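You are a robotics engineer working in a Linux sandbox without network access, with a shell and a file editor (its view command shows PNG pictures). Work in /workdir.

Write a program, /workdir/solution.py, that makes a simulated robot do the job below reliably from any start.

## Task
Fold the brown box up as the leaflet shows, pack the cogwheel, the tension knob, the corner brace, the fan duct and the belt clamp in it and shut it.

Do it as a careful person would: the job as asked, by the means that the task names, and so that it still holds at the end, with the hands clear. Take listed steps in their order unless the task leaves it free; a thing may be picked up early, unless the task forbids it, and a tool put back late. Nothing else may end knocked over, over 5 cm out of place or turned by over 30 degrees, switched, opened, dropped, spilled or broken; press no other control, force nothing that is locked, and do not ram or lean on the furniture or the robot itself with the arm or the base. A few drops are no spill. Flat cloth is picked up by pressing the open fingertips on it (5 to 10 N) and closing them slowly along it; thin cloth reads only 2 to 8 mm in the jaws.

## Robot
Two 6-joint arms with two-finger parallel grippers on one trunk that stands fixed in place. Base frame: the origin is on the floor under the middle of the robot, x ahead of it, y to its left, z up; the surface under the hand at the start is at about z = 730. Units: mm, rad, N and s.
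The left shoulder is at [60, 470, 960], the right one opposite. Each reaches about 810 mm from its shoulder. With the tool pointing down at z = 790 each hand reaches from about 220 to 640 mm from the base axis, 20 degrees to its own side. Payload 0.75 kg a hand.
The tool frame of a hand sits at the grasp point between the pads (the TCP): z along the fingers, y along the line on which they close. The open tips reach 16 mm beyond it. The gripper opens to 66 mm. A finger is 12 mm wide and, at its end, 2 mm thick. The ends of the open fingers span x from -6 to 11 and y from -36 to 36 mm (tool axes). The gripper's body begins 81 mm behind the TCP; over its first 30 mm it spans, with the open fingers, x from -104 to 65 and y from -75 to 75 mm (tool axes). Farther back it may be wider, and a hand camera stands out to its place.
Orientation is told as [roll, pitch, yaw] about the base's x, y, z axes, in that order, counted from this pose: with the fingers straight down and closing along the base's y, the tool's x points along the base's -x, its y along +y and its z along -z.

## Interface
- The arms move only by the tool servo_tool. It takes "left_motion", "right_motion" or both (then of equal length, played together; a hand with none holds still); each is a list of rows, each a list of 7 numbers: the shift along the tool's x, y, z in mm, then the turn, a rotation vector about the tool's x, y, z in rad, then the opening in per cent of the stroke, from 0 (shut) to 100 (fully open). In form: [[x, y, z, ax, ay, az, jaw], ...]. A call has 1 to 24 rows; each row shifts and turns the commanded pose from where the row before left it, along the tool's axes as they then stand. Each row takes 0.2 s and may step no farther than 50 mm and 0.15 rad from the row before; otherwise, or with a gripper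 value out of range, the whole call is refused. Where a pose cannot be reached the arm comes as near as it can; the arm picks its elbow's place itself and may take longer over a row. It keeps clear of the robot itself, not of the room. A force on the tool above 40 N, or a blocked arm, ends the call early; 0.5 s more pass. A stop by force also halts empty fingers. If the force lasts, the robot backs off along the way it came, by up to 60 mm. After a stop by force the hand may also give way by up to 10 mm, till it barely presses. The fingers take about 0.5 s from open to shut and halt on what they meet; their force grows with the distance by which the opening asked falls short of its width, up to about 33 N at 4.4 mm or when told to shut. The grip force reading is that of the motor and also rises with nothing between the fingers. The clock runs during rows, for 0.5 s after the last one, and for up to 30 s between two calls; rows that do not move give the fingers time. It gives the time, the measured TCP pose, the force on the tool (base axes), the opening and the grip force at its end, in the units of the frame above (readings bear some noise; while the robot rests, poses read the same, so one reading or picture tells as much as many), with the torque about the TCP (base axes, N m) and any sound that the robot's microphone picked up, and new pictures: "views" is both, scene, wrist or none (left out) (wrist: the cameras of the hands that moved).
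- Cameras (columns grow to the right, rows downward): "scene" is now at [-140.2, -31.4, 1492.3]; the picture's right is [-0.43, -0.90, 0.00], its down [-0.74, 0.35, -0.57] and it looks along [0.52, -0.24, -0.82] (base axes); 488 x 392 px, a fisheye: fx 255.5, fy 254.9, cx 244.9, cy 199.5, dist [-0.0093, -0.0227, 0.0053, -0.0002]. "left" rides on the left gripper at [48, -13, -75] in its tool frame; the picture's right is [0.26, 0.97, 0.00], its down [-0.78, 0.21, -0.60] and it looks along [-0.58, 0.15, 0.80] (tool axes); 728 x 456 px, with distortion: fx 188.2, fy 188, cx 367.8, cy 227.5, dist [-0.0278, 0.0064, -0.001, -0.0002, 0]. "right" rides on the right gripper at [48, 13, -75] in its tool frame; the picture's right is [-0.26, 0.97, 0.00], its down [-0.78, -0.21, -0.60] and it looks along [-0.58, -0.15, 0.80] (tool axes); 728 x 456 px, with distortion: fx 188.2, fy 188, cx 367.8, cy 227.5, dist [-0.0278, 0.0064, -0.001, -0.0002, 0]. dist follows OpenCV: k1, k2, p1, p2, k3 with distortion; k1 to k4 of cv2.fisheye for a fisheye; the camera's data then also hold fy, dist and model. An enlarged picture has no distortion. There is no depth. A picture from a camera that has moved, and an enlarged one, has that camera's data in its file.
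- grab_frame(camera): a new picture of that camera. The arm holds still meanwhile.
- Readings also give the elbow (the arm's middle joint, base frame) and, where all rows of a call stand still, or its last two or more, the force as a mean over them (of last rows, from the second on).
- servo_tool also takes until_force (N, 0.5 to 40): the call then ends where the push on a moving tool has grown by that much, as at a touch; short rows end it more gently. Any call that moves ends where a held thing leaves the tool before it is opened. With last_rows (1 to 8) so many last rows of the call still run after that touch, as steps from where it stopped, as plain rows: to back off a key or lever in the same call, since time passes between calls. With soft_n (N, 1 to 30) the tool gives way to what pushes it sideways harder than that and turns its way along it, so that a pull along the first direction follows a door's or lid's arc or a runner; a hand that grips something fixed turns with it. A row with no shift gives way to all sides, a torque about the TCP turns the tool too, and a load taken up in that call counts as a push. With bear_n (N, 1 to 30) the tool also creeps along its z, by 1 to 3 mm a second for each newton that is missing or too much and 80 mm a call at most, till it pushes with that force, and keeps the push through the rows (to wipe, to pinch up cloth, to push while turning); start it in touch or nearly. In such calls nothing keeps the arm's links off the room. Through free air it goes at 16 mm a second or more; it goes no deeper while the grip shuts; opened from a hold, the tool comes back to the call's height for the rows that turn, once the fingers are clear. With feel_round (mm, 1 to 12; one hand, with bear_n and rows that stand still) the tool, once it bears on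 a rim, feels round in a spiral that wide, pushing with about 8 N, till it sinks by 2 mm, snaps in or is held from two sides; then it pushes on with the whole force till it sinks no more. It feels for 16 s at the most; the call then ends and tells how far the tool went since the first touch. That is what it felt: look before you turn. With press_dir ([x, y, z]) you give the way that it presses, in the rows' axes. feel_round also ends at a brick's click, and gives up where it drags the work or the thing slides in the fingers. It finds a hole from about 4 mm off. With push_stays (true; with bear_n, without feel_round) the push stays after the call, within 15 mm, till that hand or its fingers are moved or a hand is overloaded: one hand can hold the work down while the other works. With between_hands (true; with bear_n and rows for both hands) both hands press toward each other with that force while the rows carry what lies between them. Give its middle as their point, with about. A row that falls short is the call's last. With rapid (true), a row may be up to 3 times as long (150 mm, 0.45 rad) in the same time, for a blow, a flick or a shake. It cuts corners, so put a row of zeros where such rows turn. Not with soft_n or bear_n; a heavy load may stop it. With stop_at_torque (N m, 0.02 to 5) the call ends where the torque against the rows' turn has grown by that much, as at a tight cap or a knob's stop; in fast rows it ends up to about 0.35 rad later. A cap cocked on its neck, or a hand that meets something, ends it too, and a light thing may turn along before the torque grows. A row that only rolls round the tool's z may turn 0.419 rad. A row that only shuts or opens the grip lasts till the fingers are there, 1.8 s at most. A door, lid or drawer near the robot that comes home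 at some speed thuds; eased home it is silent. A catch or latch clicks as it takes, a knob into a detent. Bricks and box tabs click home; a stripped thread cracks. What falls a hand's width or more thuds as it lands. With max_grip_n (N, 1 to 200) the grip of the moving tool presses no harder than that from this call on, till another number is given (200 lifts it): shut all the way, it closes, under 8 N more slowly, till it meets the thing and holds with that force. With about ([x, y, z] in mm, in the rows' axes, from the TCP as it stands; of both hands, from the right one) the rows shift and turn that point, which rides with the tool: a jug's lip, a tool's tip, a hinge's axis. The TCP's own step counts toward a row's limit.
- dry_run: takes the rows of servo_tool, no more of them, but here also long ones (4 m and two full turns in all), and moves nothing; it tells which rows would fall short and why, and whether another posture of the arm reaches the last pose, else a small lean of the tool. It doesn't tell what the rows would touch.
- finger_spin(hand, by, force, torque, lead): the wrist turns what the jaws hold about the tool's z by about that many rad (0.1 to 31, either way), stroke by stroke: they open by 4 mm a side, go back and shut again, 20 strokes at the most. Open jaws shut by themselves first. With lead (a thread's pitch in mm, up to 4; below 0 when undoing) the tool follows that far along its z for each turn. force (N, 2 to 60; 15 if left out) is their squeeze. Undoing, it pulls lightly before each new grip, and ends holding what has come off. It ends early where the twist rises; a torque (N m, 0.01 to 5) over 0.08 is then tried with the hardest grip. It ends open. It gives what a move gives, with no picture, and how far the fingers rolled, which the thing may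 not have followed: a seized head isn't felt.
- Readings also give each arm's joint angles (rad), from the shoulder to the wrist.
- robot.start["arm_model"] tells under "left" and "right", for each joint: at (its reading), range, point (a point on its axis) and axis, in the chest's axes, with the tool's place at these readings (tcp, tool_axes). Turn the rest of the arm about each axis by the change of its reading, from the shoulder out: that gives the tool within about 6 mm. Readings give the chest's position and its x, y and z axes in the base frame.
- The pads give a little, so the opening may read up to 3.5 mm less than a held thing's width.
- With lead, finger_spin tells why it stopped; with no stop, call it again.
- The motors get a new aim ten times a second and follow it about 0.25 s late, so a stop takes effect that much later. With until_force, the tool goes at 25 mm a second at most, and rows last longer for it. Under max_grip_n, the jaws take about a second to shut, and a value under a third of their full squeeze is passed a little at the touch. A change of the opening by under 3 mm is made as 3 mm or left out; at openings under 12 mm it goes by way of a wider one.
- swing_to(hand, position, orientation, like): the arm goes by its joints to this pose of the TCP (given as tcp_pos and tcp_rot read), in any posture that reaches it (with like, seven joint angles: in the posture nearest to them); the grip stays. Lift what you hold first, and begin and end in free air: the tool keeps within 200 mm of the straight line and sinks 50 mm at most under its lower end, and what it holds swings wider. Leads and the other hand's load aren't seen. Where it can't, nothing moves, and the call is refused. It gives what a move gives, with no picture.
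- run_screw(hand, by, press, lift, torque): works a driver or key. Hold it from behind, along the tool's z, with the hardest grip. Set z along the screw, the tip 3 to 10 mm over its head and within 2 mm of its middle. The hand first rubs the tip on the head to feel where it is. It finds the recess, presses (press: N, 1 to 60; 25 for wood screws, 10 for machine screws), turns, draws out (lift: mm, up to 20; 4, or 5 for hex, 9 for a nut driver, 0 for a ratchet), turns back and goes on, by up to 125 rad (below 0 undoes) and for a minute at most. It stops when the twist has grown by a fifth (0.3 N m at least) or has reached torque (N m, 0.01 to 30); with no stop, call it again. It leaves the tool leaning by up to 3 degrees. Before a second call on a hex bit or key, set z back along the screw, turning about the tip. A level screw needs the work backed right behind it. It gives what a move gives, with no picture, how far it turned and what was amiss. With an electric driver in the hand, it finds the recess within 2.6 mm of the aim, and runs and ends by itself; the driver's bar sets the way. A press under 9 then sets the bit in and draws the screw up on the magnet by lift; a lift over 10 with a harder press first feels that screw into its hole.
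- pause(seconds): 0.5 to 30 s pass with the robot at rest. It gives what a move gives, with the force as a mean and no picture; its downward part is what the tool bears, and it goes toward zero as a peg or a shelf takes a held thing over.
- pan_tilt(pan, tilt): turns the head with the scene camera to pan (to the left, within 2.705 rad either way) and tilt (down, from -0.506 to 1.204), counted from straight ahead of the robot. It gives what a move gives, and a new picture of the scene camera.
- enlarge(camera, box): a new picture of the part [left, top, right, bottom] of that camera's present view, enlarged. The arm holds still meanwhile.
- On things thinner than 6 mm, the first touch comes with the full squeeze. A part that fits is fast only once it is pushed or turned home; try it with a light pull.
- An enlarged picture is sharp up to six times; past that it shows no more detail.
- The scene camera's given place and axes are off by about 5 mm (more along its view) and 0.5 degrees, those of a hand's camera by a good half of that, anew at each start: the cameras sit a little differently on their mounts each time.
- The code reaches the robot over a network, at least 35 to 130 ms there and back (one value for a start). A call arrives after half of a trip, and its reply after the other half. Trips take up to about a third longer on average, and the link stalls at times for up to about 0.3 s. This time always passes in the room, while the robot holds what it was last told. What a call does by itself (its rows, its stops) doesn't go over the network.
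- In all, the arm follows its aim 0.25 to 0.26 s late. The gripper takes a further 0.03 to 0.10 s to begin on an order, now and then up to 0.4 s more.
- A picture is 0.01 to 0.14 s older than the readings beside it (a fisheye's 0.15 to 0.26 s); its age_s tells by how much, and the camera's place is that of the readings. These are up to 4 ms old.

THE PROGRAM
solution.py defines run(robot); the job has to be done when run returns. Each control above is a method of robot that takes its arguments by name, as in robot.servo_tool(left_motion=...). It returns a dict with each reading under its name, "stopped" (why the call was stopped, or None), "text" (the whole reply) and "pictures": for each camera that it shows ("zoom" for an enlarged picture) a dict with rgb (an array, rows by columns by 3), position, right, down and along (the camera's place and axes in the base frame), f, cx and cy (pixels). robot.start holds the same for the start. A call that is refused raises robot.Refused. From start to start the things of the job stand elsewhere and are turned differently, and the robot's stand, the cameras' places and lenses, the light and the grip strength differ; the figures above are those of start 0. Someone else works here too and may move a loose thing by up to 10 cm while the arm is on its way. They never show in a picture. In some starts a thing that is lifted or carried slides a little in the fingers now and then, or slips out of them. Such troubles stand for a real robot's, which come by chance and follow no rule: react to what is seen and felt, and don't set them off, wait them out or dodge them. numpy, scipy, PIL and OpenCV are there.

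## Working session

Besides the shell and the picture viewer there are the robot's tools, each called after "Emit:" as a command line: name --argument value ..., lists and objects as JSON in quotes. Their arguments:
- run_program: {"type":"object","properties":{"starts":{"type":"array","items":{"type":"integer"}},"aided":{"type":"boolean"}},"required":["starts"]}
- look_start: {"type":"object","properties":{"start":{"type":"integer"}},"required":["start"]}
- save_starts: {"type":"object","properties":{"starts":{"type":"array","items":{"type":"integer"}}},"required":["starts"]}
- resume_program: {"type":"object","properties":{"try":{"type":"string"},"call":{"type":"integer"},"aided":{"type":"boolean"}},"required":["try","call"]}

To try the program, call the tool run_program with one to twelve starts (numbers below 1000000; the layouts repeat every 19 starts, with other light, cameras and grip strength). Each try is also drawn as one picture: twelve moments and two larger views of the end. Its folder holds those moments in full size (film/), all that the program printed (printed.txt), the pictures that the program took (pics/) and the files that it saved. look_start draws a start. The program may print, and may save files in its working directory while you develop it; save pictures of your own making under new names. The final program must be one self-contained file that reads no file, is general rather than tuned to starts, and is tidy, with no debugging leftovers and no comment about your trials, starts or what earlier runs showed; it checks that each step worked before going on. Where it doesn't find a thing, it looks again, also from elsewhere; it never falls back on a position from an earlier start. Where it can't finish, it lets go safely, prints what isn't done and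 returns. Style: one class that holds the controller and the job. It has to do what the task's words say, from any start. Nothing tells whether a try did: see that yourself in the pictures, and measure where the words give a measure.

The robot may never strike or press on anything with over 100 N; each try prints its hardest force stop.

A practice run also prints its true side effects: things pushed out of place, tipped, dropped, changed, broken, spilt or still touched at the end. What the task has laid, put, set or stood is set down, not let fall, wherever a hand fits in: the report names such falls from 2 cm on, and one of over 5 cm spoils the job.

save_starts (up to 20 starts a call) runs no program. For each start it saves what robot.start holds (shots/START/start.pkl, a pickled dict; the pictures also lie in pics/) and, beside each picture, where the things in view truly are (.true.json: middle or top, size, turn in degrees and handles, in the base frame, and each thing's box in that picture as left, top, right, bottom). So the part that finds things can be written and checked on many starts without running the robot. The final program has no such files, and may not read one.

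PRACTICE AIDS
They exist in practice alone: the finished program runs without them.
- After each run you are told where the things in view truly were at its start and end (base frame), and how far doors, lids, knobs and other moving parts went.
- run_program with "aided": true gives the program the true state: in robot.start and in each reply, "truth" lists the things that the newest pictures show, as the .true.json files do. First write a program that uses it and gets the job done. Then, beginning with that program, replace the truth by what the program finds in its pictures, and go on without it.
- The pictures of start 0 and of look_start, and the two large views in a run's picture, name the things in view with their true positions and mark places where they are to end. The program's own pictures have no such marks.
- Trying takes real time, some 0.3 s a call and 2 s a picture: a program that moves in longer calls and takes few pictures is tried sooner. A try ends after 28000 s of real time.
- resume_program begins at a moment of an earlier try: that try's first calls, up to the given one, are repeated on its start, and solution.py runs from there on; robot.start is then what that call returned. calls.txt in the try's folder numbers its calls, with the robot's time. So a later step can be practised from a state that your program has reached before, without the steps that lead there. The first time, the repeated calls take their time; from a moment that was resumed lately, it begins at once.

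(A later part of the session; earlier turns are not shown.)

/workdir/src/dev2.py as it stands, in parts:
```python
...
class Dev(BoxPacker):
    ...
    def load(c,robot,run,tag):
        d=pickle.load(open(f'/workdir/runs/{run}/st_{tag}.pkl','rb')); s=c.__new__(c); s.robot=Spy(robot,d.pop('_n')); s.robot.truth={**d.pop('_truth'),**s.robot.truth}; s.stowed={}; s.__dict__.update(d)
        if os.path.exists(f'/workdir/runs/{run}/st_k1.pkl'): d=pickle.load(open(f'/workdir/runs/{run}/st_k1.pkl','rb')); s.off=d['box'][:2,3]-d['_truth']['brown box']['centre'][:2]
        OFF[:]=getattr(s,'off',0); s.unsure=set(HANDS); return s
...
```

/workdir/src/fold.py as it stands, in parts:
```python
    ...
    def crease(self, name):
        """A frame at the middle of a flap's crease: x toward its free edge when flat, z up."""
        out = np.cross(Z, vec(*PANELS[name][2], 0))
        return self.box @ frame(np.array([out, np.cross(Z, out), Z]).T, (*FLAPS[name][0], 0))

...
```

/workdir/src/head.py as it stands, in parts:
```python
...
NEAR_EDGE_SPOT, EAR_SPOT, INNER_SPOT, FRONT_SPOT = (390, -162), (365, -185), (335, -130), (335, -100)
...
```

Emit:
run_program --starts '[22,23,26,28]' --aided true

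```text
start 22: the program ran to its end; ended at 1529 s after 545 calls; force stops 2, the hardest at 40 N; side effects: none; picture: runs/071_start22/film.png
truly, at the start (base frame, mm): brown box middle [299.0, -277.0, 731.0], turned 172.0 degrees; cogwheel middle [518.0, 119.0, 738.0], turned -20.0 degrees; brown box inside top [299.0, -279.0, 733.0], turned 172.0 degrees; tension knob middle [384.0, -2.0, 738.0], turned -79.0 degrees; corner brace middle [455.0, -47.0, 739.0], turned -99.0 degrees; fan duct middle [273.0, 85.0, 738.0], turned 72.0 degrees; belt clamp middle [398.0, 106.0, 738.0], turned -98.0 degrees; brown box left front ear middle [421.0, -186.0, 731.0], turned to -0.0 degrees (shut 90.0, open 0.0); brown box front wall middle [313.0, -174.0, 731.0], turned to -0.0 degrees (shut 90.0, open 0.0); brown box wall top middle [316.0, -148.0, 731.0], turned to -0.0 degrees (shut 90.0, open 0.0); brown box left side middle [407.0, -292.0, 731.0], turned to 0.0 degrees (shut 90.0, open 0.0); brown box inner wall middle [320.0, -123.0, 731.0], turned to -0.0 degrees (shut 90.0, open 0.0); brown box right front ear middle [205.0, -157.0, 731.0], turned to -0.0 degrees (shut 90.0, open 0.0); brown box right side middle [191.0, -262.0, 731.0], turned to -0.0 degrees (shut 90.0, open 0.0); bed spacer middle [340.0, 275.0, 738.0], turned -90.0 degrees; top bearing middle [275.0, 260.0, 735.0], turned -90.0 degrees
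truly, at the end (base frame, mm): brown box middle [345.0, -103.0, 731.0], turned 179.0 degrees; cogwheel middle [518.0, 119.0, 738.0], turned -20.0 degrees; brown box inside top [345.0, -105.0, 733.0], turned 179.0 degrees; tension knob middle [303.0, 182.0, 738.0], turned 5.0 degrees; corner brace middle [425.0, 200.0, 739.0], turned -1.0 degrees; fan duct middle [501.0, 200.0, 738.0], turned 60.0 degrees; belt clamp middle [398.0, 106.0, 738.0], turned -98.0 degrees; brown box wall top middle [347.0, -11.0, 774.0], turned to 112.4 degrees (shut 90.0, open 0.0); brown box inner wall middle [346.0, -25.0, 754.0], turned to 56.3 degrees (shut 90.0, open 0.0); brown box front wall middle [346.0, -14.0, 753.0], turned to 71.4 degrees (shut 90.0, open 0.0); brown box left front ear middle [429.0, -51.0, 758.0], turned to 150.4 degrees (shut 90.0, open 0.0); brown box right front ear middle [264.0, -49.0, 757.0], turned to 152.7 degrees (shut 90.0, open 0.0); brown box right side middle [251.0, -102.0, 753.0], turned to 68.7 degrees (shut 90.0, open 0.0); brown box left side middle [442.0, -104.0, 752.0], turned to 64.6 degrees (shut 90.0, open 0.0); brown box left back ear middle [417.0, -182.0, 763.0], turned to 91.7 degrees (shut 90.0, open 0.0); brown box back wall middle [344.0, -207.0, 731.0], turned to 0.0 degrees (shut 90.0, open 0.0)
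truly, parts that move: brown box left front ear turns from 90 (shut) to 0 (open) degrees: -0 at the start, -5.4 to 169.8 on the way, 150.4 at the end; brown box front wall turns from 90 (shut) to 0 (open) degrees: -0 at the start, -0.1 to 111.1 on the way, 71.4 at the end; brown box wall top turns from 90 (shut) to 0 (open) degrees: -0 at the start, -0 to 136.7 on the way, 112.4 at the end; brown box left side turns from 90 (shut) to 0 (open) degrees: 0 at the start, 0 to 138.3 on the way, 64.6 at the end; brown box inner wall turns from 90 (shut) to 0 (open) degrees: -0 at the start, -0 to 63.6 on the way, 56.3 at the end; brown box right front ear turns from 90 (shut) to 0 (open) degrees: -0 at the start, -22.5 to 170.3 on the way, 152.7 at the end; brown box right side turns from 90 (shut) to 0 (open) degrees: -0 at the start, -0 to 145.9 on the way, 68.7 at the end; brown box back wall turns from 90 (shut) to 0 (open) degrees: -0 at the start, -1.2 to 2.8 on the way, 0 at the end

start 23: the program ran to its end; ended at 1195 s after 464 calls; force stops 2, the hardest at 40 N; side effects: none; picture: runs/071_start23/film.png
truly, at the start (base frame, mm): brown box middle [350.0, -141.0, 731.0], turned 165.0 degrees; cogwheel middle [459.0, 105.0, 738.0], turned 20.0 degrees; brown box inside top [350.0, -142.0, 733.0], turned 165.0 degrees; tension knob middle [385.0, 124.0, 738.0], turned 110.0 degrees; corner brace middle [350.0, 237.0, 739.0], turned -96.0 degrees; fan duct middle [529.0, 185.0, 738.0], turned -88.0 degrees; belt clamp middle [307.0, 127.0, 738.0], turned -105.0 degrees; brown box front wall middle [377.0, -40.0, 731.0], turned to -0.0 degrees (shut 90.0, open 0.0); brown box right side middle [245.0, -113.0, 731.0], turned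 to -0.0 degrees (shut 90.0, open 0.0); brown box wall top middle [384.0, -15.0, 731.0], turned to -0.0 degrees (shut 90.0, open 0.0); bed spacer middle [390.0, 325.0, 738.0], turned -90.0 degrees; brown box right front ear middle [272.0, -10.0, 731.0], turned to -0.0 degrees (shut 90.0, open 0.0); brown box inner wall middle [390.0, 10.0, 731.0], turned to -0.0 degrees (shut 90.0, open 0.0); brown box left side middle [456.0, -169.0, 731.0], turned to 0.0 degrees (shut 90.0, open 0.0); top bearing middle [325.0, 310.0, 735.0], turned -90.0 degrees; brown box back wall middle [324.0, -242.0, 731.0], turned to -0.0 degrees (shut 90.0, open 0.0)
truly, at the end (base frame, mm): brown box middle [350.0, -143.0, 732.0], turned 176.0 degrees; cogwheel middle [459.0, 105.0, 738.0], turned 20.0 degrees; brown box inside top [350.0, -145.0, 733.0], turned 176.0 degrees; tension knob middle [385.0, 124.0, 738.0], turned 110.0 degrees; corner brace middle [350.0, 237.0, 739.0], turned -96.0 degrees; fan duct middle [529.0, 185.0, 738.0], turned -88.0 degrees; belt clamp middle [307.0, 127.0, 738.0], turned -105.0 degrees; brown box left front ear middle [423.0, -69.0, 763.0], turned to 89.3 degrees (shut 90.0, open 0.0); brown box inner wall middle [357.0, -36.0, 798.0], turned to 12.6 degrees (shut 90.0, open 0.0); brown box left side middle [445.0, -149.0, 753.0], turned to 68.3 degrees (shut 90.0, open 0.0); brown box wall top middle [357.0, -36.0, 773.0], turned to 22.0 degrees (shut 90.0, open 0.0); brown box front wall middle [356.0, -49.0, 750.0], turned to 56.5 degrees (shut 90.0, open 0.0); brown box left back ear middle [416.0, -226.0, 762.0], turned to 89.0 degrees (shut 90.0, open 0.0); brown box right front ear middle [289.0, -61.0, 762.0], turned to 89.4 degrees (shut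 90.0, open 0.0); brown box right side middle [257.0, -137.0, 753.0], turned to 72.0 degrees (shut 90.0, open 0.0); brown box back wall middle [344.0, -247.0, 732.0], turned to 0.0 degrees (shut 90.0, open 0.0)
truly, parts that move: brown box front wall turns from 90 (shut) to 0 (open) degrees: -0 at the start, -0.1 to 100.2 on the way, 56.5 at the end; brown box right side turns from 90 (shut) to 0 (open) degrees: -0 at the start, -0 to 141.9 on the way, 72 at the end; brown box wall top turns from 90 (shut) to 0 (open) degrees: -0 at the start, -0 to 45 on the way, 22 at the end; brown box right front ear turns from 90 (shut) to 0 (open) degrees: -0 at the start, -12 to 149.8 on the way, 89.4 at the end; brown box inner wall turns from 90 (shut) to 0 (open) degrees: -0 at the start, -0.1 to 28.9 on the way, 12.6 at the end; brown box left side turns from 90 (shut) to 0 (open) degrees: 0 at the start, 0 to 142.1 on the way, 68.3 at the end; brown box back wall turns from 90 (shut) to 0 (open) degrees: -0 at the start, -0.4 to 0.3 on the way, 0 at the end; brown box lid flap turns from 90 (shut) to 0 (open) degrees: 0 at the start, 0 to 0 on the way, 0 at the end

start 26: the program ran to its end; ended at 2101 s after 847 calls; force stops 3, the hardest at 45 N; side effects: none; picture: runs/071_start26/film.png
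truly, at the start (base frame, mm): brown box middle [438.0, -230.0, 731.0], turned 175.0 degrees; cogwheel middle [310.0, 88.0, 738.0], turned -22.0 degrees; brown box inside top [438.0, -232.0, 733.0], turned 175.0 degrees; tension knob middle [624.0, 105.0, 738.0], turned 96.0 degrees; corner brace middle [415.0, 3.0, 739.0], turned -96.0 degrees; fan duct middle [494.0, 56.0, 738.0], turned -9.0 degrees; belt clamp middle [431.0, 88.0, 738.0], turned 29.0 degrees; brown box back wall middle [429.0, -334.0, 731.0], turned to -0.0 degrees (shut 90.0, open 0.0); brown box left side middle [547.0, -240.0, 731.0], turned to 0.0 degrees (shut 90.0, open 0.0); brown box front wall middle [447.0, -126.0, 731.0], turned to -0.0 degrees (shut 90.0, open 0.0); brown box right side middle [329.0, -221.0, 731.0], turned to -0.0 degrees (shut 90.0, open 0.0); brown box left back ear middle [537.0, -343.0, 731.0], turned to 0.0 degrees (shut 90.0, open 0.0); top bearing middle [375.0, 260.0, 735.0], turned -90.0 degrees; hand knob middle [315.0, 260.0, 739.0], turned -90.0 degrees; brown box wall top middle [449.0, -100.0, 731.0], turned to -0.0 degrees (shut 90.0, open 0.0); bed spacer middle [440.0, 275.0, 738.0], turned -90.0 degrees
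truly, at the end (base frame, mm): brown box middle [342.0, -3.0, 731.0], turned 179.0 degrees; cogwheel middle [340.0, -4.0, 741.0], turned -62.0 degrees; brown box inside top [342.0, -4.0, 733.0], turned 179.0 degrees; tension knob middle [385.0, 24.0, 741.0], turned -155.0 degrees; corner brace middle [386.0, -33.0, 742.0], turned -90.0 degrees; fan duct middle [293.0, -31.0, 741.0], turned -1.0 degrees; belt clamp middle [293.0, 25.0, 741.0], turned 0.0 degrees; brown box lid flap middle [341.0, -129.0, 924.0], turned to 71.0 degrees (shut 90.0, open 0.0); bed plate middle [365.0, 345.0, 734.0], turned -94.0 degrees; top bridge middle [320.0, 510.0, 738.0], turned -88.0 degrees; hand knob middle [315.0, 260.0, 739.0], turned -90.0 degrees; brown box lid middle [341.0, -130.0, 840.0], turned to 30.8 degrees (shut 90.0, open 0.0); lift base middle [460.0, 510.0, 755.0], turned -90.0 degrees; brown box right lid wing middle [261.0, -112.0, 846.0], turned to 94.2 degrees (shut 90.0, open 0.0); brown box left lid wing middle [424.0, -114.0, 846.0], turned to 89.1 degrees (shut 90.0, open 0.0); bed arm middle [532.0, 324.0, 744.0], turned -88.0 degrees
truly, parts that move: brown box back wall turns from 90 (shut) to 0 (open) degrees: -0 at the start, -1.3 to 85.2 on the way, 80.6 at the end; brown box left side turns from 90 (shut) to 0 (open) degrees: 0 at the start, 0 to 145.5 on the way, 89.8 at the end; brown box front wall turns from 90 (shut) to 0 (open) degrees: -0 at the start, -0.1 to 91.6 on the way, 89.4 at the end; brown box right side turns from 90 (shut) to 0 (open) degrees: -0 at the start, -0 to 143.1 on the way, 89.8 at the end; brown box left back ear turns from 90 (shut) to 0 (open) degrees: 0 at the start, -21.8 to 154.4 on the way, 92.4 at the end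; brown box wall top turns from 90 (shut) to 0 (open) degrees: -0 at the start, -0 to 96.5 on the way, 94 at the end; brown box right lid wing turns from 90 (shut) to 0 (open) degrees: 0 at the start, 0 to 157.5 on the way, 94.2 at the end; brown box right back ear turns from 90 (shut) to 0 (open) degrees: 0 at the start, -14.8 to 154.1 on the way, 92.2 at the end

start 28: the program ran to its end; ended at 1136 s after 445 calls; force stops 1, the hardest at 40 N; side effects: none; picture: runs/071_start28/film.png
truly, at the start (base frame, mm): brown box middle [380.0, -225.0, 731.0], turned -164.0 degrees; cogwheel middle [407.0, 48.0, 738.0], turned 83.0 degrees; brown box inside top [380.0, -227.0, 733.0], turned -164.0 degrees; tension knob middle [579.0, 140.0, 738.0], turned -173.0 degrees; corner brace middle [535.0, 10.0, 739.0], turned 16.0 degrees; fan duct middle [561.0, 239.0, 738.0], turned 144.0 degrees; belt clamp middle [295.0, 61.0, 738.0], turned -101.0 degrees; brown box inner wall middle [336.0, -76.0, 731.0], turned to -0.0 degrees (shut 90.0, open 0.0); brown box wall top middle [343.0, -100.0, 731.0], turned to -0.0 degrees (shut 90.0, open 0.0); hand knob middle [315.0, 310.0, 739.0], turned -90.0 degrees; brown box front wall middle [350.0, -125.0, 731.0], turned to -0.0 degrees (shut 90.0, open 0.0); brown box left front ear middle [454.0, -92.0, 731.0], turned to -0.0 degrees (shut 90.0, open 0.0); top bearing middle [375.0, 310.0, 735.0], turned -90.0 degrees; brown box right side middle [275.0, -256.0, 731.0], turned to 0.0 degrees (shut 90.0, open 0.0); brown box back wall middle [409.0, -325.0, 731.0], turned to -0.0 degrees (shut 90.0, open 0.0); bed spacer middle [440.0, 325.0, 738.0], turned -90.0 degrees
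truly, at the end (base frame, mm): brown box middle [340.0, -130.0, 732.0], turned 179.0 degrees; cogwheel middle [458.0, 203.0, 738.0], turned 62.0 degrees; brown box inside top [340.0, -132.0, 733.0], turned 179.0 degrees; tension knob middle [579.0, 140.0, 738.0], turned -173.0 degrees; corner brace middle [535.0, 10.0, 739.0], turned 16.0 degrees; fan duct middle [561.0, 239.0, 738.0], turned 144.0 degrees; belt clamp middle [318.0, 163.0, 738.0], turned -59.0 degrees; brown box left front ear middle [410.0, -54.0, 764.0], turned to 91.2 degrees (shut 90.0, open 0.0); brown box left side middle [435.0, -132.0, 752.0], turned to 66.4 degrees (shut 90.0, open 0.0); brown box inner wall middle [342.0, -31.0, 799.0], turned to 13.3 degrees (shut 90.0, open 0.0); brown box wall top middle [342.0, -27.0, 774.0], turned to 26.4 degrees (shut 90.0, open 0.0); brown box front wall middle [341.0, -38.0, 751.0], turned to 61.0 degrees (shut 90.0, open 0.0); brown box left back ear middle [410.0, -209.0, 762.0], turned to 91.8 degrees (shut 90.0, open 0.0); brown box right front ear middle [275.0, -51.0, 762.0], turned to 89.4 degrees (shut 90.0, open 0.0); brown box back wall middle [338.0, -235.0, 731.0], turned to -0.0 degrees (shut 90.0, open 0.0); brown box right side middle [246.0, -129.0, 753.0], turned to 72.0 degrees (shut 90.0, open 0.0)
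truly, parts that move: brown box inner wall turns from 90 (shut) to 0 (open) degrees: -0 at the start, -0.1 to 28 on the way, 13.3 at the end; brown box wall top turns from 90 (shut) to 0 (open) degrees: -0 at the start, -0 to 50.1 on the way, 26.4 at the end; brown box front wall turns from 90 (shut) to 0 (open) degrees: -0 at the start, -0.1 to 105.7 on the way, 61 at the end; brown box left front ear turns from 90 (shut) to 0 (open) degrees: -0 at the start, -5.5 to 152.5 on the way, 91.2 at the end; brown box right side turns from 90 (shut) to 0 (open) degrees: 0 at the start, 0 to 148.9 on the way, 72 at the end; brown box back wall turns from 90 (shut) to 0 (open) degrees: -0 at the start, -1 to 0.5 on the way, -0 at the end; brown box right back ear turns from 90 (shut) to 0 (open) degrees: 0 at the start, -31.1 to 152.5 on the way, 90.9 at the end; brown box right lid wing turns from 90 (shut) to 0 (open) degrees: 0 at the start, 0 to 0.3 on the way, 0.3 at the end
```

```bash
cd /workdir; ./lg 071 6 13 | cut -c1-700
```

```text
##### 071_start22 
== 6 the front wall (call 356) > 359 carry fan duct left tilt 0 w 38 from (269,87,72.0) to [506.9 196.  751. ]
fan duct:  (270,88,72.0) (array([268.9,  86.5]), 72.0, 0) > 374 shift (335,-133,0.3) [0,0,2] > 385 lever inner (336,-147,1.6) [4,0,5]true[0,0,9] > 405 with_floor_held lift_front > 422 shift (334,-102,0.3) [50,0,10] > 433 with_floor_held roll_front !! 468 (left hand):  40 N STOP roll_front self.move(hand, [(pinched(3, style), 24), (pinched(70, style ?? locate 477 q 0.55 moved 21 (313,-103,0.3) ?? locate 477 q 0.55 moved 21 (313,-103,0.3) ?? locate 479 q 0.69 moved 5 (329,-104,1.1) ?? locate 479 q 0.69 moved 5 (329,-104,1.1) (329,-104,1.1) [94,58,32]true[72,112,56] q [49,49,22] ?? locate 485 q 0.53 moved 16 (313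,-104,-0.1) ?? locate 485 q 0.53 moved 16 (313,-104,-0.1) ?? locate 487 q 0.68 move
##### 071_start23 
== 6 the front wall (call 296) > 299 shift (336,-134,-0.4) [0,0,1] > 310 lever inner (336,-148,0.3) [3,1,7] > 329 with_floor_held lift_front > 347 shift (333,-103,-0.3) [49,4,9] > 358 with_floor_held roll_front !! 378 (left hand):  40 N STOP roll_front ahead = frame(p=self.follow(hand, [at(*a, style) for a in ov ?? locate 386 q 0.60 moved 45 (320,-146,-2.8) ?? locate 386 q 0.60 moved 45 (320,-146,-2.8) > 387 shift ?? locate 394 q 0.64 moved 43 (337,-143,-0.9) ?? locate 394 q 0.64 moved 43 (337,-143,-0.9) > 395 shift ?? locate 402 q 0.64 moved 44 (338,-144,-1.7) ?? locate 402 q 0.64 moved 44 (338,-144,-1.7) > 403 shift ?? locate 410 q 0.64 moved 44 (341,-144,-2.1) ?? locate 410 q 0.64 moved 4
##### 071_start26 
== 6 the front wall (call 268) > 271 carry cogwheel left tilt 0 w 40 from (312,89,-68.0) to [420. 180. 751.]
cogwheel:  (311,89,62.0) (array([309.9,  89.2]), -22.0, 0) > 285 shift (334,-131,0.0) [1,0,1] > 296 lever inner (333,-145,0.9) [4,0,9]true[0,0,11] > 315 with_floor_held lift_front > 332 shift (332,-101,0.3) [49,4,9]true[48,1,14] > 343 with_floor_held roll_front :: 373 ['heard: click, click'] (332,-101,-0.1) [90,94,85]true[89,80,99] > 388 press (333,-101,-0.1) [91,96,83]
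== 7 the far wing (call 398) (333,-102,-0.3) [3] q [89,43] > 402 lever wing+ (328,-102,-1.1) [17] > 419 lever wing+ > 435 shift (336,-101,-0.4) [29]true[33] > 444 stand_up wing+ (334,-102,-0.1) [94]
== 8 the near wing (call 459) > 462 shift (390,-162,-0.1) [0] > 471 lever wing- (398,-160,0.6) [24] > 488 lever wing- > 504 shift (393,-162,0.0) [44] > 513 stand_up wing- (398,-162,0.1) [81] > 527 stand_up wing- (403,-161,0.4) [94]
== 9 the tuck flap (call 541) (402,-161,0.4) [0] > 545 lever flap (404,-155,0.4) [19]true[23] > 562 lever flap > 578 shift (392,-163,0.1) [34] > 587 stand_up flap (389,-161,1.1) [72] END cpu 180 {'back': 0, 'side+': 90, 'front': 89, 'side-': 90, 'back ear+': 92, 'top': 93, 'wing-': 94, 'back ear-': 91, 'lid': 0, 'front ear-': 90, 'inner': 86, 'front ear+': 90, 'wing+': 93, 'flap': 71}
== 10 the back wall (call 600) > 603 shift (330,-109,-0.4) [0,0] > 612 raise_back
618r -187,22 w2 F-9,19 (330,-106,1.0) 0,0,71
619r -169,61 w2 F-5,-4  17,11,71
620r -94,106 w2 F-15,8  63,16,71
622r -133,138 w30 F-1,-6 (331,-105,2.0) 63,16,71
623l -4,70 w8 F-0,-7 (331,-105,1.0) 26,5,71 (332,-106,1.5) [29,0]true[26,5] > 629 raise_back
635r -165,60 w2 F-1,5 (331,-104,2.0) 24,5,71
636r -95,104 w2 F-15,4 (332,-103,3.0) 69,12,71
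638r -133,138 w30 F-0,-6 (332,-102,3.0) 69,12,71
639l -3,72 w8 F0,-7  29,5,71 (333,-103,2.7) [33,0]true[29,5] END cpu 195 {'back': 29, 'side+': 90, 'front': 89, 'side-': 90, 'back ear+': 92, 'top': 93, 'wing-': 94, 'back ear-': 91, 'lid': 5, 'front ear-': 90, 'inner': 86, 'front ear+': 90, 'wing+': 89, 'flap': 71}
== 11 packing (call 646) > 649 carry belt clamp left tilt 0 w 24 from (431,88,32.0) to [320. 160. 751.]
belt clamp:  (432,88,28.0) (array([430.9,  89.2]), 29.0, 0) > 663 shift (340,-11,0.1) [] > 674 carry fan duct left tilt 10 w 40 from (494,57,-8.0) to [289.7 -43.1 755.3]
fan duct:  (495,57,-8.0) (array([493.9,  57.2]), -9.0, 0) (340,-11,0.2) [] > 690 carry tension knob left tilt 30 w 33 from (624,105,38.0) to [516.  126.9 751.9]
tension knob:  (625,106,-52.0) (array([623.9, 106.2]), 96.0, 0) (340,-11,0.1) [] > 706 carry tension knob left tilt 0 w 33 from (519,122,158.0) to [387.8  15.  754.5]
tension knob:  (519,121,-42.0) (array([517.9, 123.2]), 43.0, 0) (340,-11,0.1) [] > 722 carry belt clamp left tilt 0 w 24 from (320,161,118.0) to [291.9  14.8 754.5]
belt clamp:  (320,161,118.0) (array([317.9, 162.2]), -61.0, 0) (340,-11,0.1) [] > 738 carry cogwheel left tilt 0 w 40 from (419,182,82.0) to [340.  -14.2 754.5]
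cogwheel:  (419,183,158.0) (array([417.9, 183.2]), -39.0, 0) (340,-11,-0.0) [] > 754 carry corner brace left tilt 10 w 40 from (521,202,-122.0) to [370.2 -43.2 755.3]
corner brace:  (521,202,-122.0) (array([519.9, 203.2]), -122.0, 0) (341,-11,-0.0) [] END cpu 213 {'back': 30, 'side+': 90, 'front': 89, 'side-': 90, 'back ear+': 92, 'top': 93, 'wing-': 94, 'back ear-': 91, 'lid': 5, 'front ear-': 90, 'inner': 86, 'front ear+': 90, 'wing+': 89, 'flap': 71}
== 12 shutting the lid (call 769) (340,-12,-0.3) [31,5] > 773 close_lid
779r -304,12 w50 F-1,5 (339,-11,0.0) 31,5,71,89,94
780r -223,11 w50 F-3,4  34,6,71,89,94
781r -147,19 w50 F-2,-7 (339,-10,0.0) 53,9,71,89,94
782r -91,62 w50 F-8,4  86,10,71,89,94
783r -90,61 w50 F-6,4  86,10,71,89,94
784r -45,111 w50 F-9,4  91,31,71,89,94 !! 785 (right hand):  45 N
785r -7,92 w50 F7,1 (347,1,0.0) 91,59,72,89,94 STOP close_lid self.move("right", self.behind_lid(over), 45, rest=2) (350,4,-0.8) [43,31]true[46,27] > 795 close_lid
800r -211,12 w50 F-3,5 (349,4,-1.0) 47,27,71,89,94
801r -138,26 w50 F-2,-7  47,27,71,89,94
802r -87,61 w50 F-7,4  82,31,71,89,94
803r -87,61 w50 F-6,3 (349,5,-1.0) 83,31,71,89,94
804r -41,111 w50 F-8,3  84,44,71,89,94 !! 805 (right hand):  42 N
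805r -6,92 w50 F3,4 (356,15,0.0) 91,59,72,89,94 STOP close_lid self.move("right", self.behind_lid(over), 45, rest=2) (359,16,-1.3) [39,40]true[80,43] > 817 shift (335,-12,-0.1) [39,38]true[47,29] > 826 close_lid
832r -206,12 w50 F-3,5 (335,-10,0.0) 47,29,71,89,94
833r -139,25 w50 F-2,-5  47,29,71,89,94
834r -87,62 w50 F-8,4  80,34,71,89,94
835r -86,62 w50 F-6,4  81,34,71,89,94
836r -41,112 w50 F-7,3  83,44,71,89,94 !! 837 (right hand):  42 N
837r -2,93 w50 F1,3 (341,-2,0.0) 91,60,74,89,94 STOP close_lid self.move("right", self.behind_lid(over), 45, rest=2) (343,-2,-1.2) [49,30] FAILED Unfinished('limit') ['told:try: f()', 'shut:self.attempt(self.close_lid)', "attempt:if s.LIMIT<0: raise Unfinished('limit')"]
##### 071_start28 
== 6 the front wall (call 259) > 262 carry belt clamp left tilt 0 w 24 from (298,59,78.0) to [320. 160. 751.]
belt clamp:  (298,60,78.0) (array([296.9,  60. ]), -101.0, 0) > 276 shift (333,-132,0.3) [0,0,1] > 287 lever inner (332,-146,1.3) [3,0,0]true[0,0,11] > 307 with_floor_held lift_front > 324 shift (332,-102,0.1) [47,4,10] > 335 with_floor_held roll_front !! 359 (left hand):  40 N STOP roll_front ahead = frame(p=self.follow(hand, [at(*a, style) for a in ov ?? locate 367 q 0.69 moved 34 (328,-136,1.8) ?? locate 367 q 0.69 moved 34 (328,-136,1.8) > 368 shift ?? locate 375 q 0.73 moved 31 (335,-131,0.4) ?? locate 375 q 0.73 moved 31 (335,-131,0.4) > 376 shift ?? locate 383 q 0.74 moved 32 (335,-132,0.4) ?? locate 383 q 0.74 moved 32 (335,-132,0.4) > 384 shift ?? locate 391 q 0.75 moved 32 (338,-13
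```

```bash
cd /workdir
./lg 071 2 5 | cut -c1-600; for s in 22 23 28; do ls runs/071_start$s/*inner.png | sed 's/.*\///' | head -14 | tr '\n' ' '; echo; done
```

```text
##### 071_start22 
== 2 the far side (call 48) (294,-275,-7.8) [3] > 51 lever side+ (289,-275,-7.5) [1] > 68 lever side+ (284,-275,-7.7) [1] > 85 lever side+ (268,-273,-6.7) [13] > 102 draw side+ ?? locate 108 q 1.11 moved 48 (316,-268,-14.2) (316,-268,-13.6) [12] > 110 lever side+ (300,-265,-13.0) [22] > 127 lever side+ (281,-262,-10.7) [47] > 144 draw side+ ?? locate 150 q 1.26 moved 46 (327,-268,-15.3) (327,-269,-14.8) [46] > 152 stand_up side+ (322,-274,-14.1) [82]
== 3 the near side (call 166) > 169 shift (388,-161,0.1) [2] > 178 lever side- !! 187 (right hand):  40 N STOP lever self.move(hand, [(T, max(gap - 12, 0), press) for T, gap in (396,-160,-0.4) [12] > 194 lever side- > 210 shift (390,-164,-0.4) [26] > 219 lever side- (409,-164,-1.1) [46] > 236 stand_up side- (407,-167,-1.6) [87]
== 4 the front ears (call 251) > 254 shift (363,-186,-0.4) [-1] > 263 turn_ear front ear+ > 275 shift (366,-188,0.9) [83] (366,-188,0.9) [-9] > 288 turn_ear front ear- > 300 shift (362,-187,-0.6) [85]
== 5 the back ears (call 309) (361,-187,-0.1) [-1] > 313 turn_ear back ear+ (362,-189,-0.9) [92] (361,-189,-1.0) [-9] > 330 turn_ear back ear- (354,-188,-1.1) [68] > 344 turn_ear back ear- (349,-182,1.9) [88]
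##### 071_start23 
== 2 the far side (call 24) (350,-141,-14.6) [3] > 27 lever side+ (344,-140,-14.3) [12] > 44 lever side+ (333,-139,-14.7) [26] > 61 lever side+ (312,-135,-13.2) [48] > 78 stand_up side+ (310,-138,-13.2) [85]
== 3 the near side (call 93) > 96 shift (388,-160,-0.4) [4]true[0] > 105 lever side- (391,-160,-0.6) [3] > 122 lever side- !! 131 (right hand):  40 N STOP lever self.move(hand, [(T, max(gap - 12, 0), press) for T, gap in (401,-161,-1.5) [12] > 138 lever side- > 154 shift (392,-163,-0.9) [24] > 163 lever side- > 179 shift (390,-163,-1.1) [47] > 188 stand_up side- (391,-165,-1.8) [84]
== 4 the front ears (call 202) > 205 shift (366,-184,-0.7) [0] > 214 turn_ear front ear+ > 226 shift (370,-191,1.4) [81] (370,-191,1.4) [-2] > 239 turn_ear front ear- (364,-202,-3.2) [88]
== 5 the back ears (call 253) (364,-203,-3.1) [-1] > 257 turn_ear back ear+ > 269 shift (365,-187,-1.2) [90] (365,-187,-1.2) [1] > 282 turn_ear back ear- (360,-191,-1.1) [92]
##### 071_start26 
== 2 the far side (call 36) (437,-229,-5.1) [0] > 39 lever side+ (431,-229,-5.3) [0] > 56 lever side+ (421,-229,-5.7) [14] > 73 lever side+ (408,-229,-6.1) [26] > 90 lever side+ (389,-230,-4.6) [52] > 107 stand_up side+ (385,-231,-4.6) [86]
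== 3 the near side (call 122) > 125 shift (389,-164,-0.1) [4]true[0] > 134 lever side- (396,-162,-0.8) [19] > 151 lever side- (404,-162,-1.5) [33] > 168 stand_up side- (404,-164,-1.9) [86]
== 4 the front ears (call 182) > 185 shift (365,-186,0.1) [-7] > 194 turn_ear front ear+ (364,-194,3.1) [89] (363,-194,3.1) [1] > 211 turn_ear front ear- > 224 shift (364,-186,-0.4) [84]
== 5 the back ears (call 233) (365,-187,-0.4) [-9] > 237 turn_ear back ear+ (364,-189,-1.1) [93] (364,-188,-1.1) [1] > 254 turn_ear back ear- (364,-188,-1.3) [91]
##### 071_start28 
== 2 the far side (call 36) (382,-226,16.4) [2] > 39 lever side+ (370,-231,16.4) [12]true[18] > 56 lever side+ (360,-233,16.5) [31] > 73 stand_up side+ (357,-235,16.7) [82] q [109,59]
== 3 the near side (call 87) > 90 shift (387,-166,0.6) [4]true[0] > 99 lever side- (389,-165,0.6) [10] > 116 lever side- (402,-164,-0.3) [19] > 133 lever side- (409,-164,-0.4) [36] > 150 stand_up side- (407,-162,-0.1) [89]
== 4 the front ears (call 165) > 168 shift (364,-186,0.0) [-2] > 177 turn_ear front ear+ > 189 shift (364,-189,1.6) [82] (364,-189,1.4) [-13] > 202 turn_ear front ear- > 215 shift (361,-184,-0.3) [85]
== 5 the back ears (call 224) (360,-184,0.0) [0] > 228 turn_ear back ear+ (360,-185,-0.6) [91] (360,-185,-0.4) [-10]true[-14] > 245 turn_ear back ear- (355,-187,0.4) [91]
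p0358_S_inner.png p0373_S_inner.png p0381_S_inner.png p0383_W_inner.png p0385_W_inner.png p0400_S_inner.png p0402_W_inner.png p0405_W_inner.png p0421_S_inner.png p0429_S_inner.png p0431_W_inner.png p0433_W_inner.png p0477_S_inner.png p0479_S_inner.png 
p0298_S_inner.png p0306_S_inner.png p0308_W_inner.png p0310_W_inner.png p0325_S_inner.png p0327_W_inner.png p0329_W_inner.png p0346_S_inner.png p0354_S_inner.png p0356_W_inner.png p0358_W_inner.png p0386_S_inner.png p0394_S_inner.png p0402_S_inner.png 
p0261_S_inner.png p0275_S_inner.png p0283_S_inner.png p0285_W_inner.png p0287_W_inner.png p0302_S_inner.png p0304_W_inner.png p0307_W_inner.png p0323_S_inner.png p0331_S_inner.png p0333_W_inner.png p0335_W_inner.png p0367_S_inner.png p0375_S_inner.png 
```

```bash
cd /workdir; cat sheet.py | head -20; python3 sheet.py v/a.png 3 0.55 071_start22/p0431_W 071_start23/p0356_W 071_start28/p0333_W 071_start22/p0433_W 071_start23/p0358_W 071_start28/p0335_W; python3 - <<'E'
import pickle,numpy as np
for r,ts in (('071_start22',('p0385_W','p0405_W','p0433_W')),('071_start23',('p0310_W','p0329_W','p0358_W','p0386_S')),('071_start28',('p0287_W','p0307_W','p0335_W','p0367_S')),('071_start26',('p0343_W',))):
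  for t in ts:
    d=pickle.load(open(f'runs/{r}/{t}_inner.pkl','rb')); tr=d['truth']
    print(r,t,{k[10:]:round(v['now']) for k,v in tr.items() if 'now' in v and k in d['fresh'] and ('side' in k or 'front' in k)}, {k:round(float(np.degrees(v))) for k,v in d['angles'].items() if 'side' in k or 'front ear' in k})
E
```

```text
# usage: sheet.py out ncols scale files...
import sys,cv2,glob
from plot import grid
ims=[]
for f in sys.argv[4:]:
    for g in sorted(glob.glob('runs/'+f+'*.png'))[:1]:
        im=cv2.imread(g); s=float(sys.argv[3]); im=cv2.resize(im,None,fx=s,fy=s,interpolation=cv2.INTER_AREA if s<1 else cv2.INTER_CUBIC); cv2.putText(im,g[5:-4],(3,12),0,0.4,(255,255,255)); ims.append(im)
cv2.imwrite(sys.argv[1],grid(ims,int(sys.argv[2])))
071_start22 p0385_W {'left front ear': 84, 'front wall': 1, 'left side': 83, 'right front ear': 84, 'right side': 86} {'side+': 83, 'side-': 86, 'front ear+': 84, 'front ear-': 85}
071_start22 p0405_W {'left front ear': 84, 'front wall': 0, 'left side': 82, 'right front ear': 84, 'right side': 86} {'side+': 82, 'side-': 86, 'front ear+': 84, 'front ear-': 85}
071_start22 p0433_W {'left front ear': 90, 'front wall': 49, 'left side': 83, 'right front ear': 88, 'right side': 85} {'side+': 82, 'side-': 87, 'front ear+': 84, 'front ear-': 85}
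071_start23 p0310_W {'front wall': 0, 'right side': 83, 'right front ear': 88, 'left side': 85, 'left front ear': 82} {'side+': 85, 'side-': 84, 'front ear+': 81, 'front ear-': 86}
071_start23 p0329_W {'front wall': 0, 'right side': 83, 'right front ear': 88, 'left side': 85, 'left front ear': 82} {'side+': 85, 'side-': 83, 'front ear+': 81, 'front ear-': 88}
071_start23 p0358_W {'front wall': 49, 'right side': 83, 'right front ear': 89, 'left side': 85, 'left front ear': 89} {'side+': 85, 'side-': 83, 'front ear+': 82, 'front ear-': 88}
071_start23 p0386_S {} {'side+': 85, 'side-': 83, 'front ear+': 87, 'front ear-': 89}
071_start28 p0287_W {'front wall': 0, 'left front ear': 82, 'right side': 82, 'left side': 83, 'right front ear': 85} {'side+': 81, 'side-': 84, 'front ear+': 82, 'front ear-': 84}
071_start28 p0307_W {'front wall': 0, 'left front ear': 82, 'right side': 82, 'left side': 83, 'right front ear': 85} {'side+': 82, 'side-': 84, 'front ear+': 82, 'front ear-': 85}
071_start28 p0335_W {'front wall': 48, 'left front ear': 90, 'right side': 82, 'left side': 83, 'right front ear': 89} {'side+': 83, 'side-': 83, 'front ear+': 82, 'front ear-': 85}
071_start28 p0367_S {} {'side+': 83, 'side-': 83, 'front ear+': 87, 'front ear-': 88}
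071_start26 p0343_W {'left side': 87, 'front wall': 48, 'right side': 81, 'right front ear': 89, 'left front ear': 90} {'side+': 86, 'side-': 83, 'front ear+': 88, 'front ear-': 84}
```

View /workdir/v/a.png

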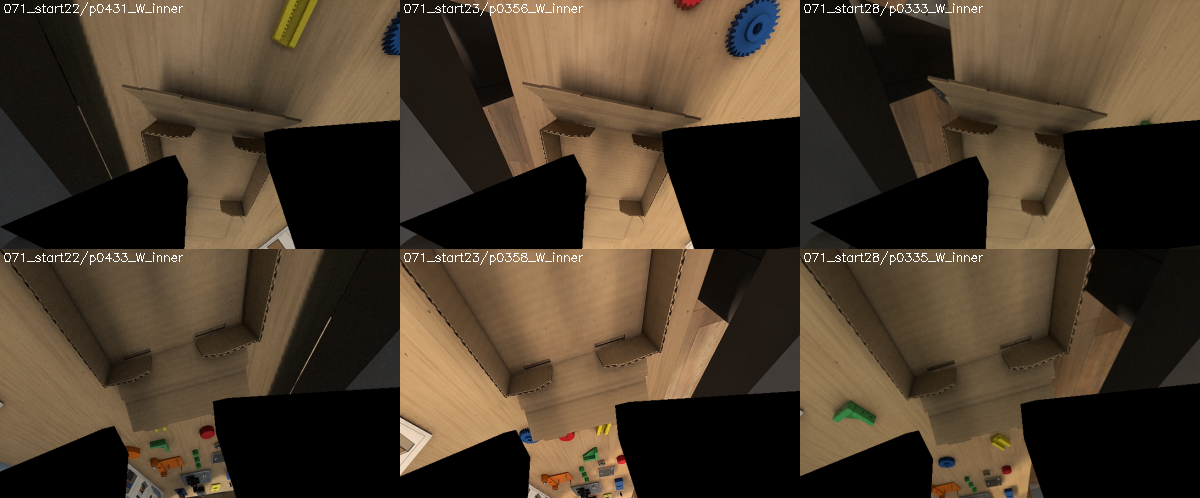

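```bash
cd /workdir
sed -n '/def sink/,$p' old/src_ctx8/roll.py; ./lg 064 | cut -c1-400
```

```text
    def sink(self, hand, T, gap, force, **options):
        """Pushes down harder and harder till the tool has got down to T; tells the force that it took."""
        while True:
            self.move(hand, [(T, gap, -force * Z)], 40, rest=1, **options)
            missing = self.pose(hand)[2, 3] - T[2, 3]
            if missing < 1.5 or force >= 30:
                return force
            force = min(force + 1 + missing, 30)

    def roll_front(self):
        """Sweeps the inner wall over the top of the front wall, squeezes the two together and drags the tabs down."""
        hand, crease = "left", self.front_crease()
        start, fold = self.angle("front"), self.angle("inner")

        def at(front, fold, style):
            tip = self.on_inner(front, fold, np.interp(fold / DEG, (100, 150), (160, 171))) + (2 * max(np.cos(fold), 0), 0)
            outer = self.on_inner(front, 0, 126.6)[0] + np.interp(fold / DEG, (120, 150), (9, 4))
            lean = np.interp(front + fold, np.radians((90, 180)), (-35 * DEG, 0))
            gap = np.clip((outer - tip[0]) / np.cos(lean), 14, 62)
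            return (self.astride(crease, tip + gap * vec(np.cos(lean), np.sin(lean)), lean, gap, style), gap,
                    -np.interp(fold / DEG, (80, 130), (0, 10)) * Z)

        def pinched(z, style):
            return self.astride(crease, (1.5, z), 0, 10, style)

        rise = [(a, fold) for a in np.linspace(start, np.pi / 2, 4)]
        over = [(np.pi / 2, b) for b in np.linspace(fold, 154 * DEG, 10)[1:]]
        style = self.easiest(hand, lambda style: [at(*a, style)[0] for a in rise[::3] + over[::4]] + [pinched(3, style)],
                             tilts=(0, 10, -10, 20, -20))
        first, gap, _ = at(start - 12 * DEG, fold, style)
        self.travel(hand, frame(p=15 * crease[:3, 0] + 45 * Z) @ first, gap)
        self.move(hand, [(first, gap)], 80)
        self.move(hand, [at(*a, style) for a in rise], 40)
        for part in (over[:4], over[4:7]):
            self.move(hand, [at(*a, style) for a in part], 30)
        T, gap, _ = at(*over[-1], style)
        for deeper in (0, 2, 4):
            force = self.sink(hand, raised(T, -deeper), gap, 10)
            self.move(hand, [(pinched(10 - deeper, style), 0, -min(force, 14) * Z)], 25, rest=4)
            if self.now[hand + "_width"] < 11:
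                break
        for grip in (20, 14, 10, 7):
            self.move(hand, [(pinched(3, style), 0, -22 * Z)], 40, rest=2, grip=grip)
        self.move(hand, [(pinched(3, style), 24, -10 * Z)], 20, rest=2)
        self.move(hand, [(pinched(3, style), 24), (pinched(70, style), 24)], 80)
##### 064_start24  > 370 with_floor_held roll_front
374r -39,13 w7 F-4,6 (332,-133,0.0) 52,17,38,85,84
375r -40,6 w7 F2,11 (333,-132,0.0) 52,17,38,85,84
376r -40,6 w7 F4,18  52,17,38,85,84
379l 134,59|123,67 w14 F7,6 (333,-133,0.0) 52,17,38,85,84
380l 114,66|99,74 w18 F11,1  59,17,38,85,84
381l 93,65|62,76 w32 F16,2  82,19,42,85,84
382l 93,60|54,68 w39 F15,2  84,24,52,85,84
383l 93,51|50,52 w42 F18,3  84,32,70,85,84
384l 96,40|50,40 w45 F-6,7  87,36,85,85,84
385l 95,26|52,26 w43 F15,6  88,36,104,85,85
386l 85,18|55,19 w30 F-16,8  89,40,110,85,86
387l 91,9|60,8 w31 F-9,7  89,44,114,85,86
388l 81,5|73,5 w8 F-15,12 (333,-129,0.0) 91,56,123,85,88
389l 81,5|73,5 w8 F-13,13  91,58,121,85,88
390l 81,5|73,5 w8 F7,26  91,59,121,85,88
391l 82,5|73,5 w8 F-6,27  91,59,121,85,88
392l 82,5|73,5 w8 F-6,27  91,59,120,85,88
393l 82,5|73,4 w9 F14,24  91,59,120,85,88
394l 90,5|67,5 w23 F-1,16  90,54,118,85,88
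395l 86,17|62,18 w24 F-16,-6 (333,-130,0.0) 89,46,113,85,88
396l 88,70|64,70 w24 F1,-6  52,32,70,85,85
397r -41,6 w7 F-2,-5  52,32,70,85,85
398r -42,72 w7 F0,-7  52,32,70,85,85
```

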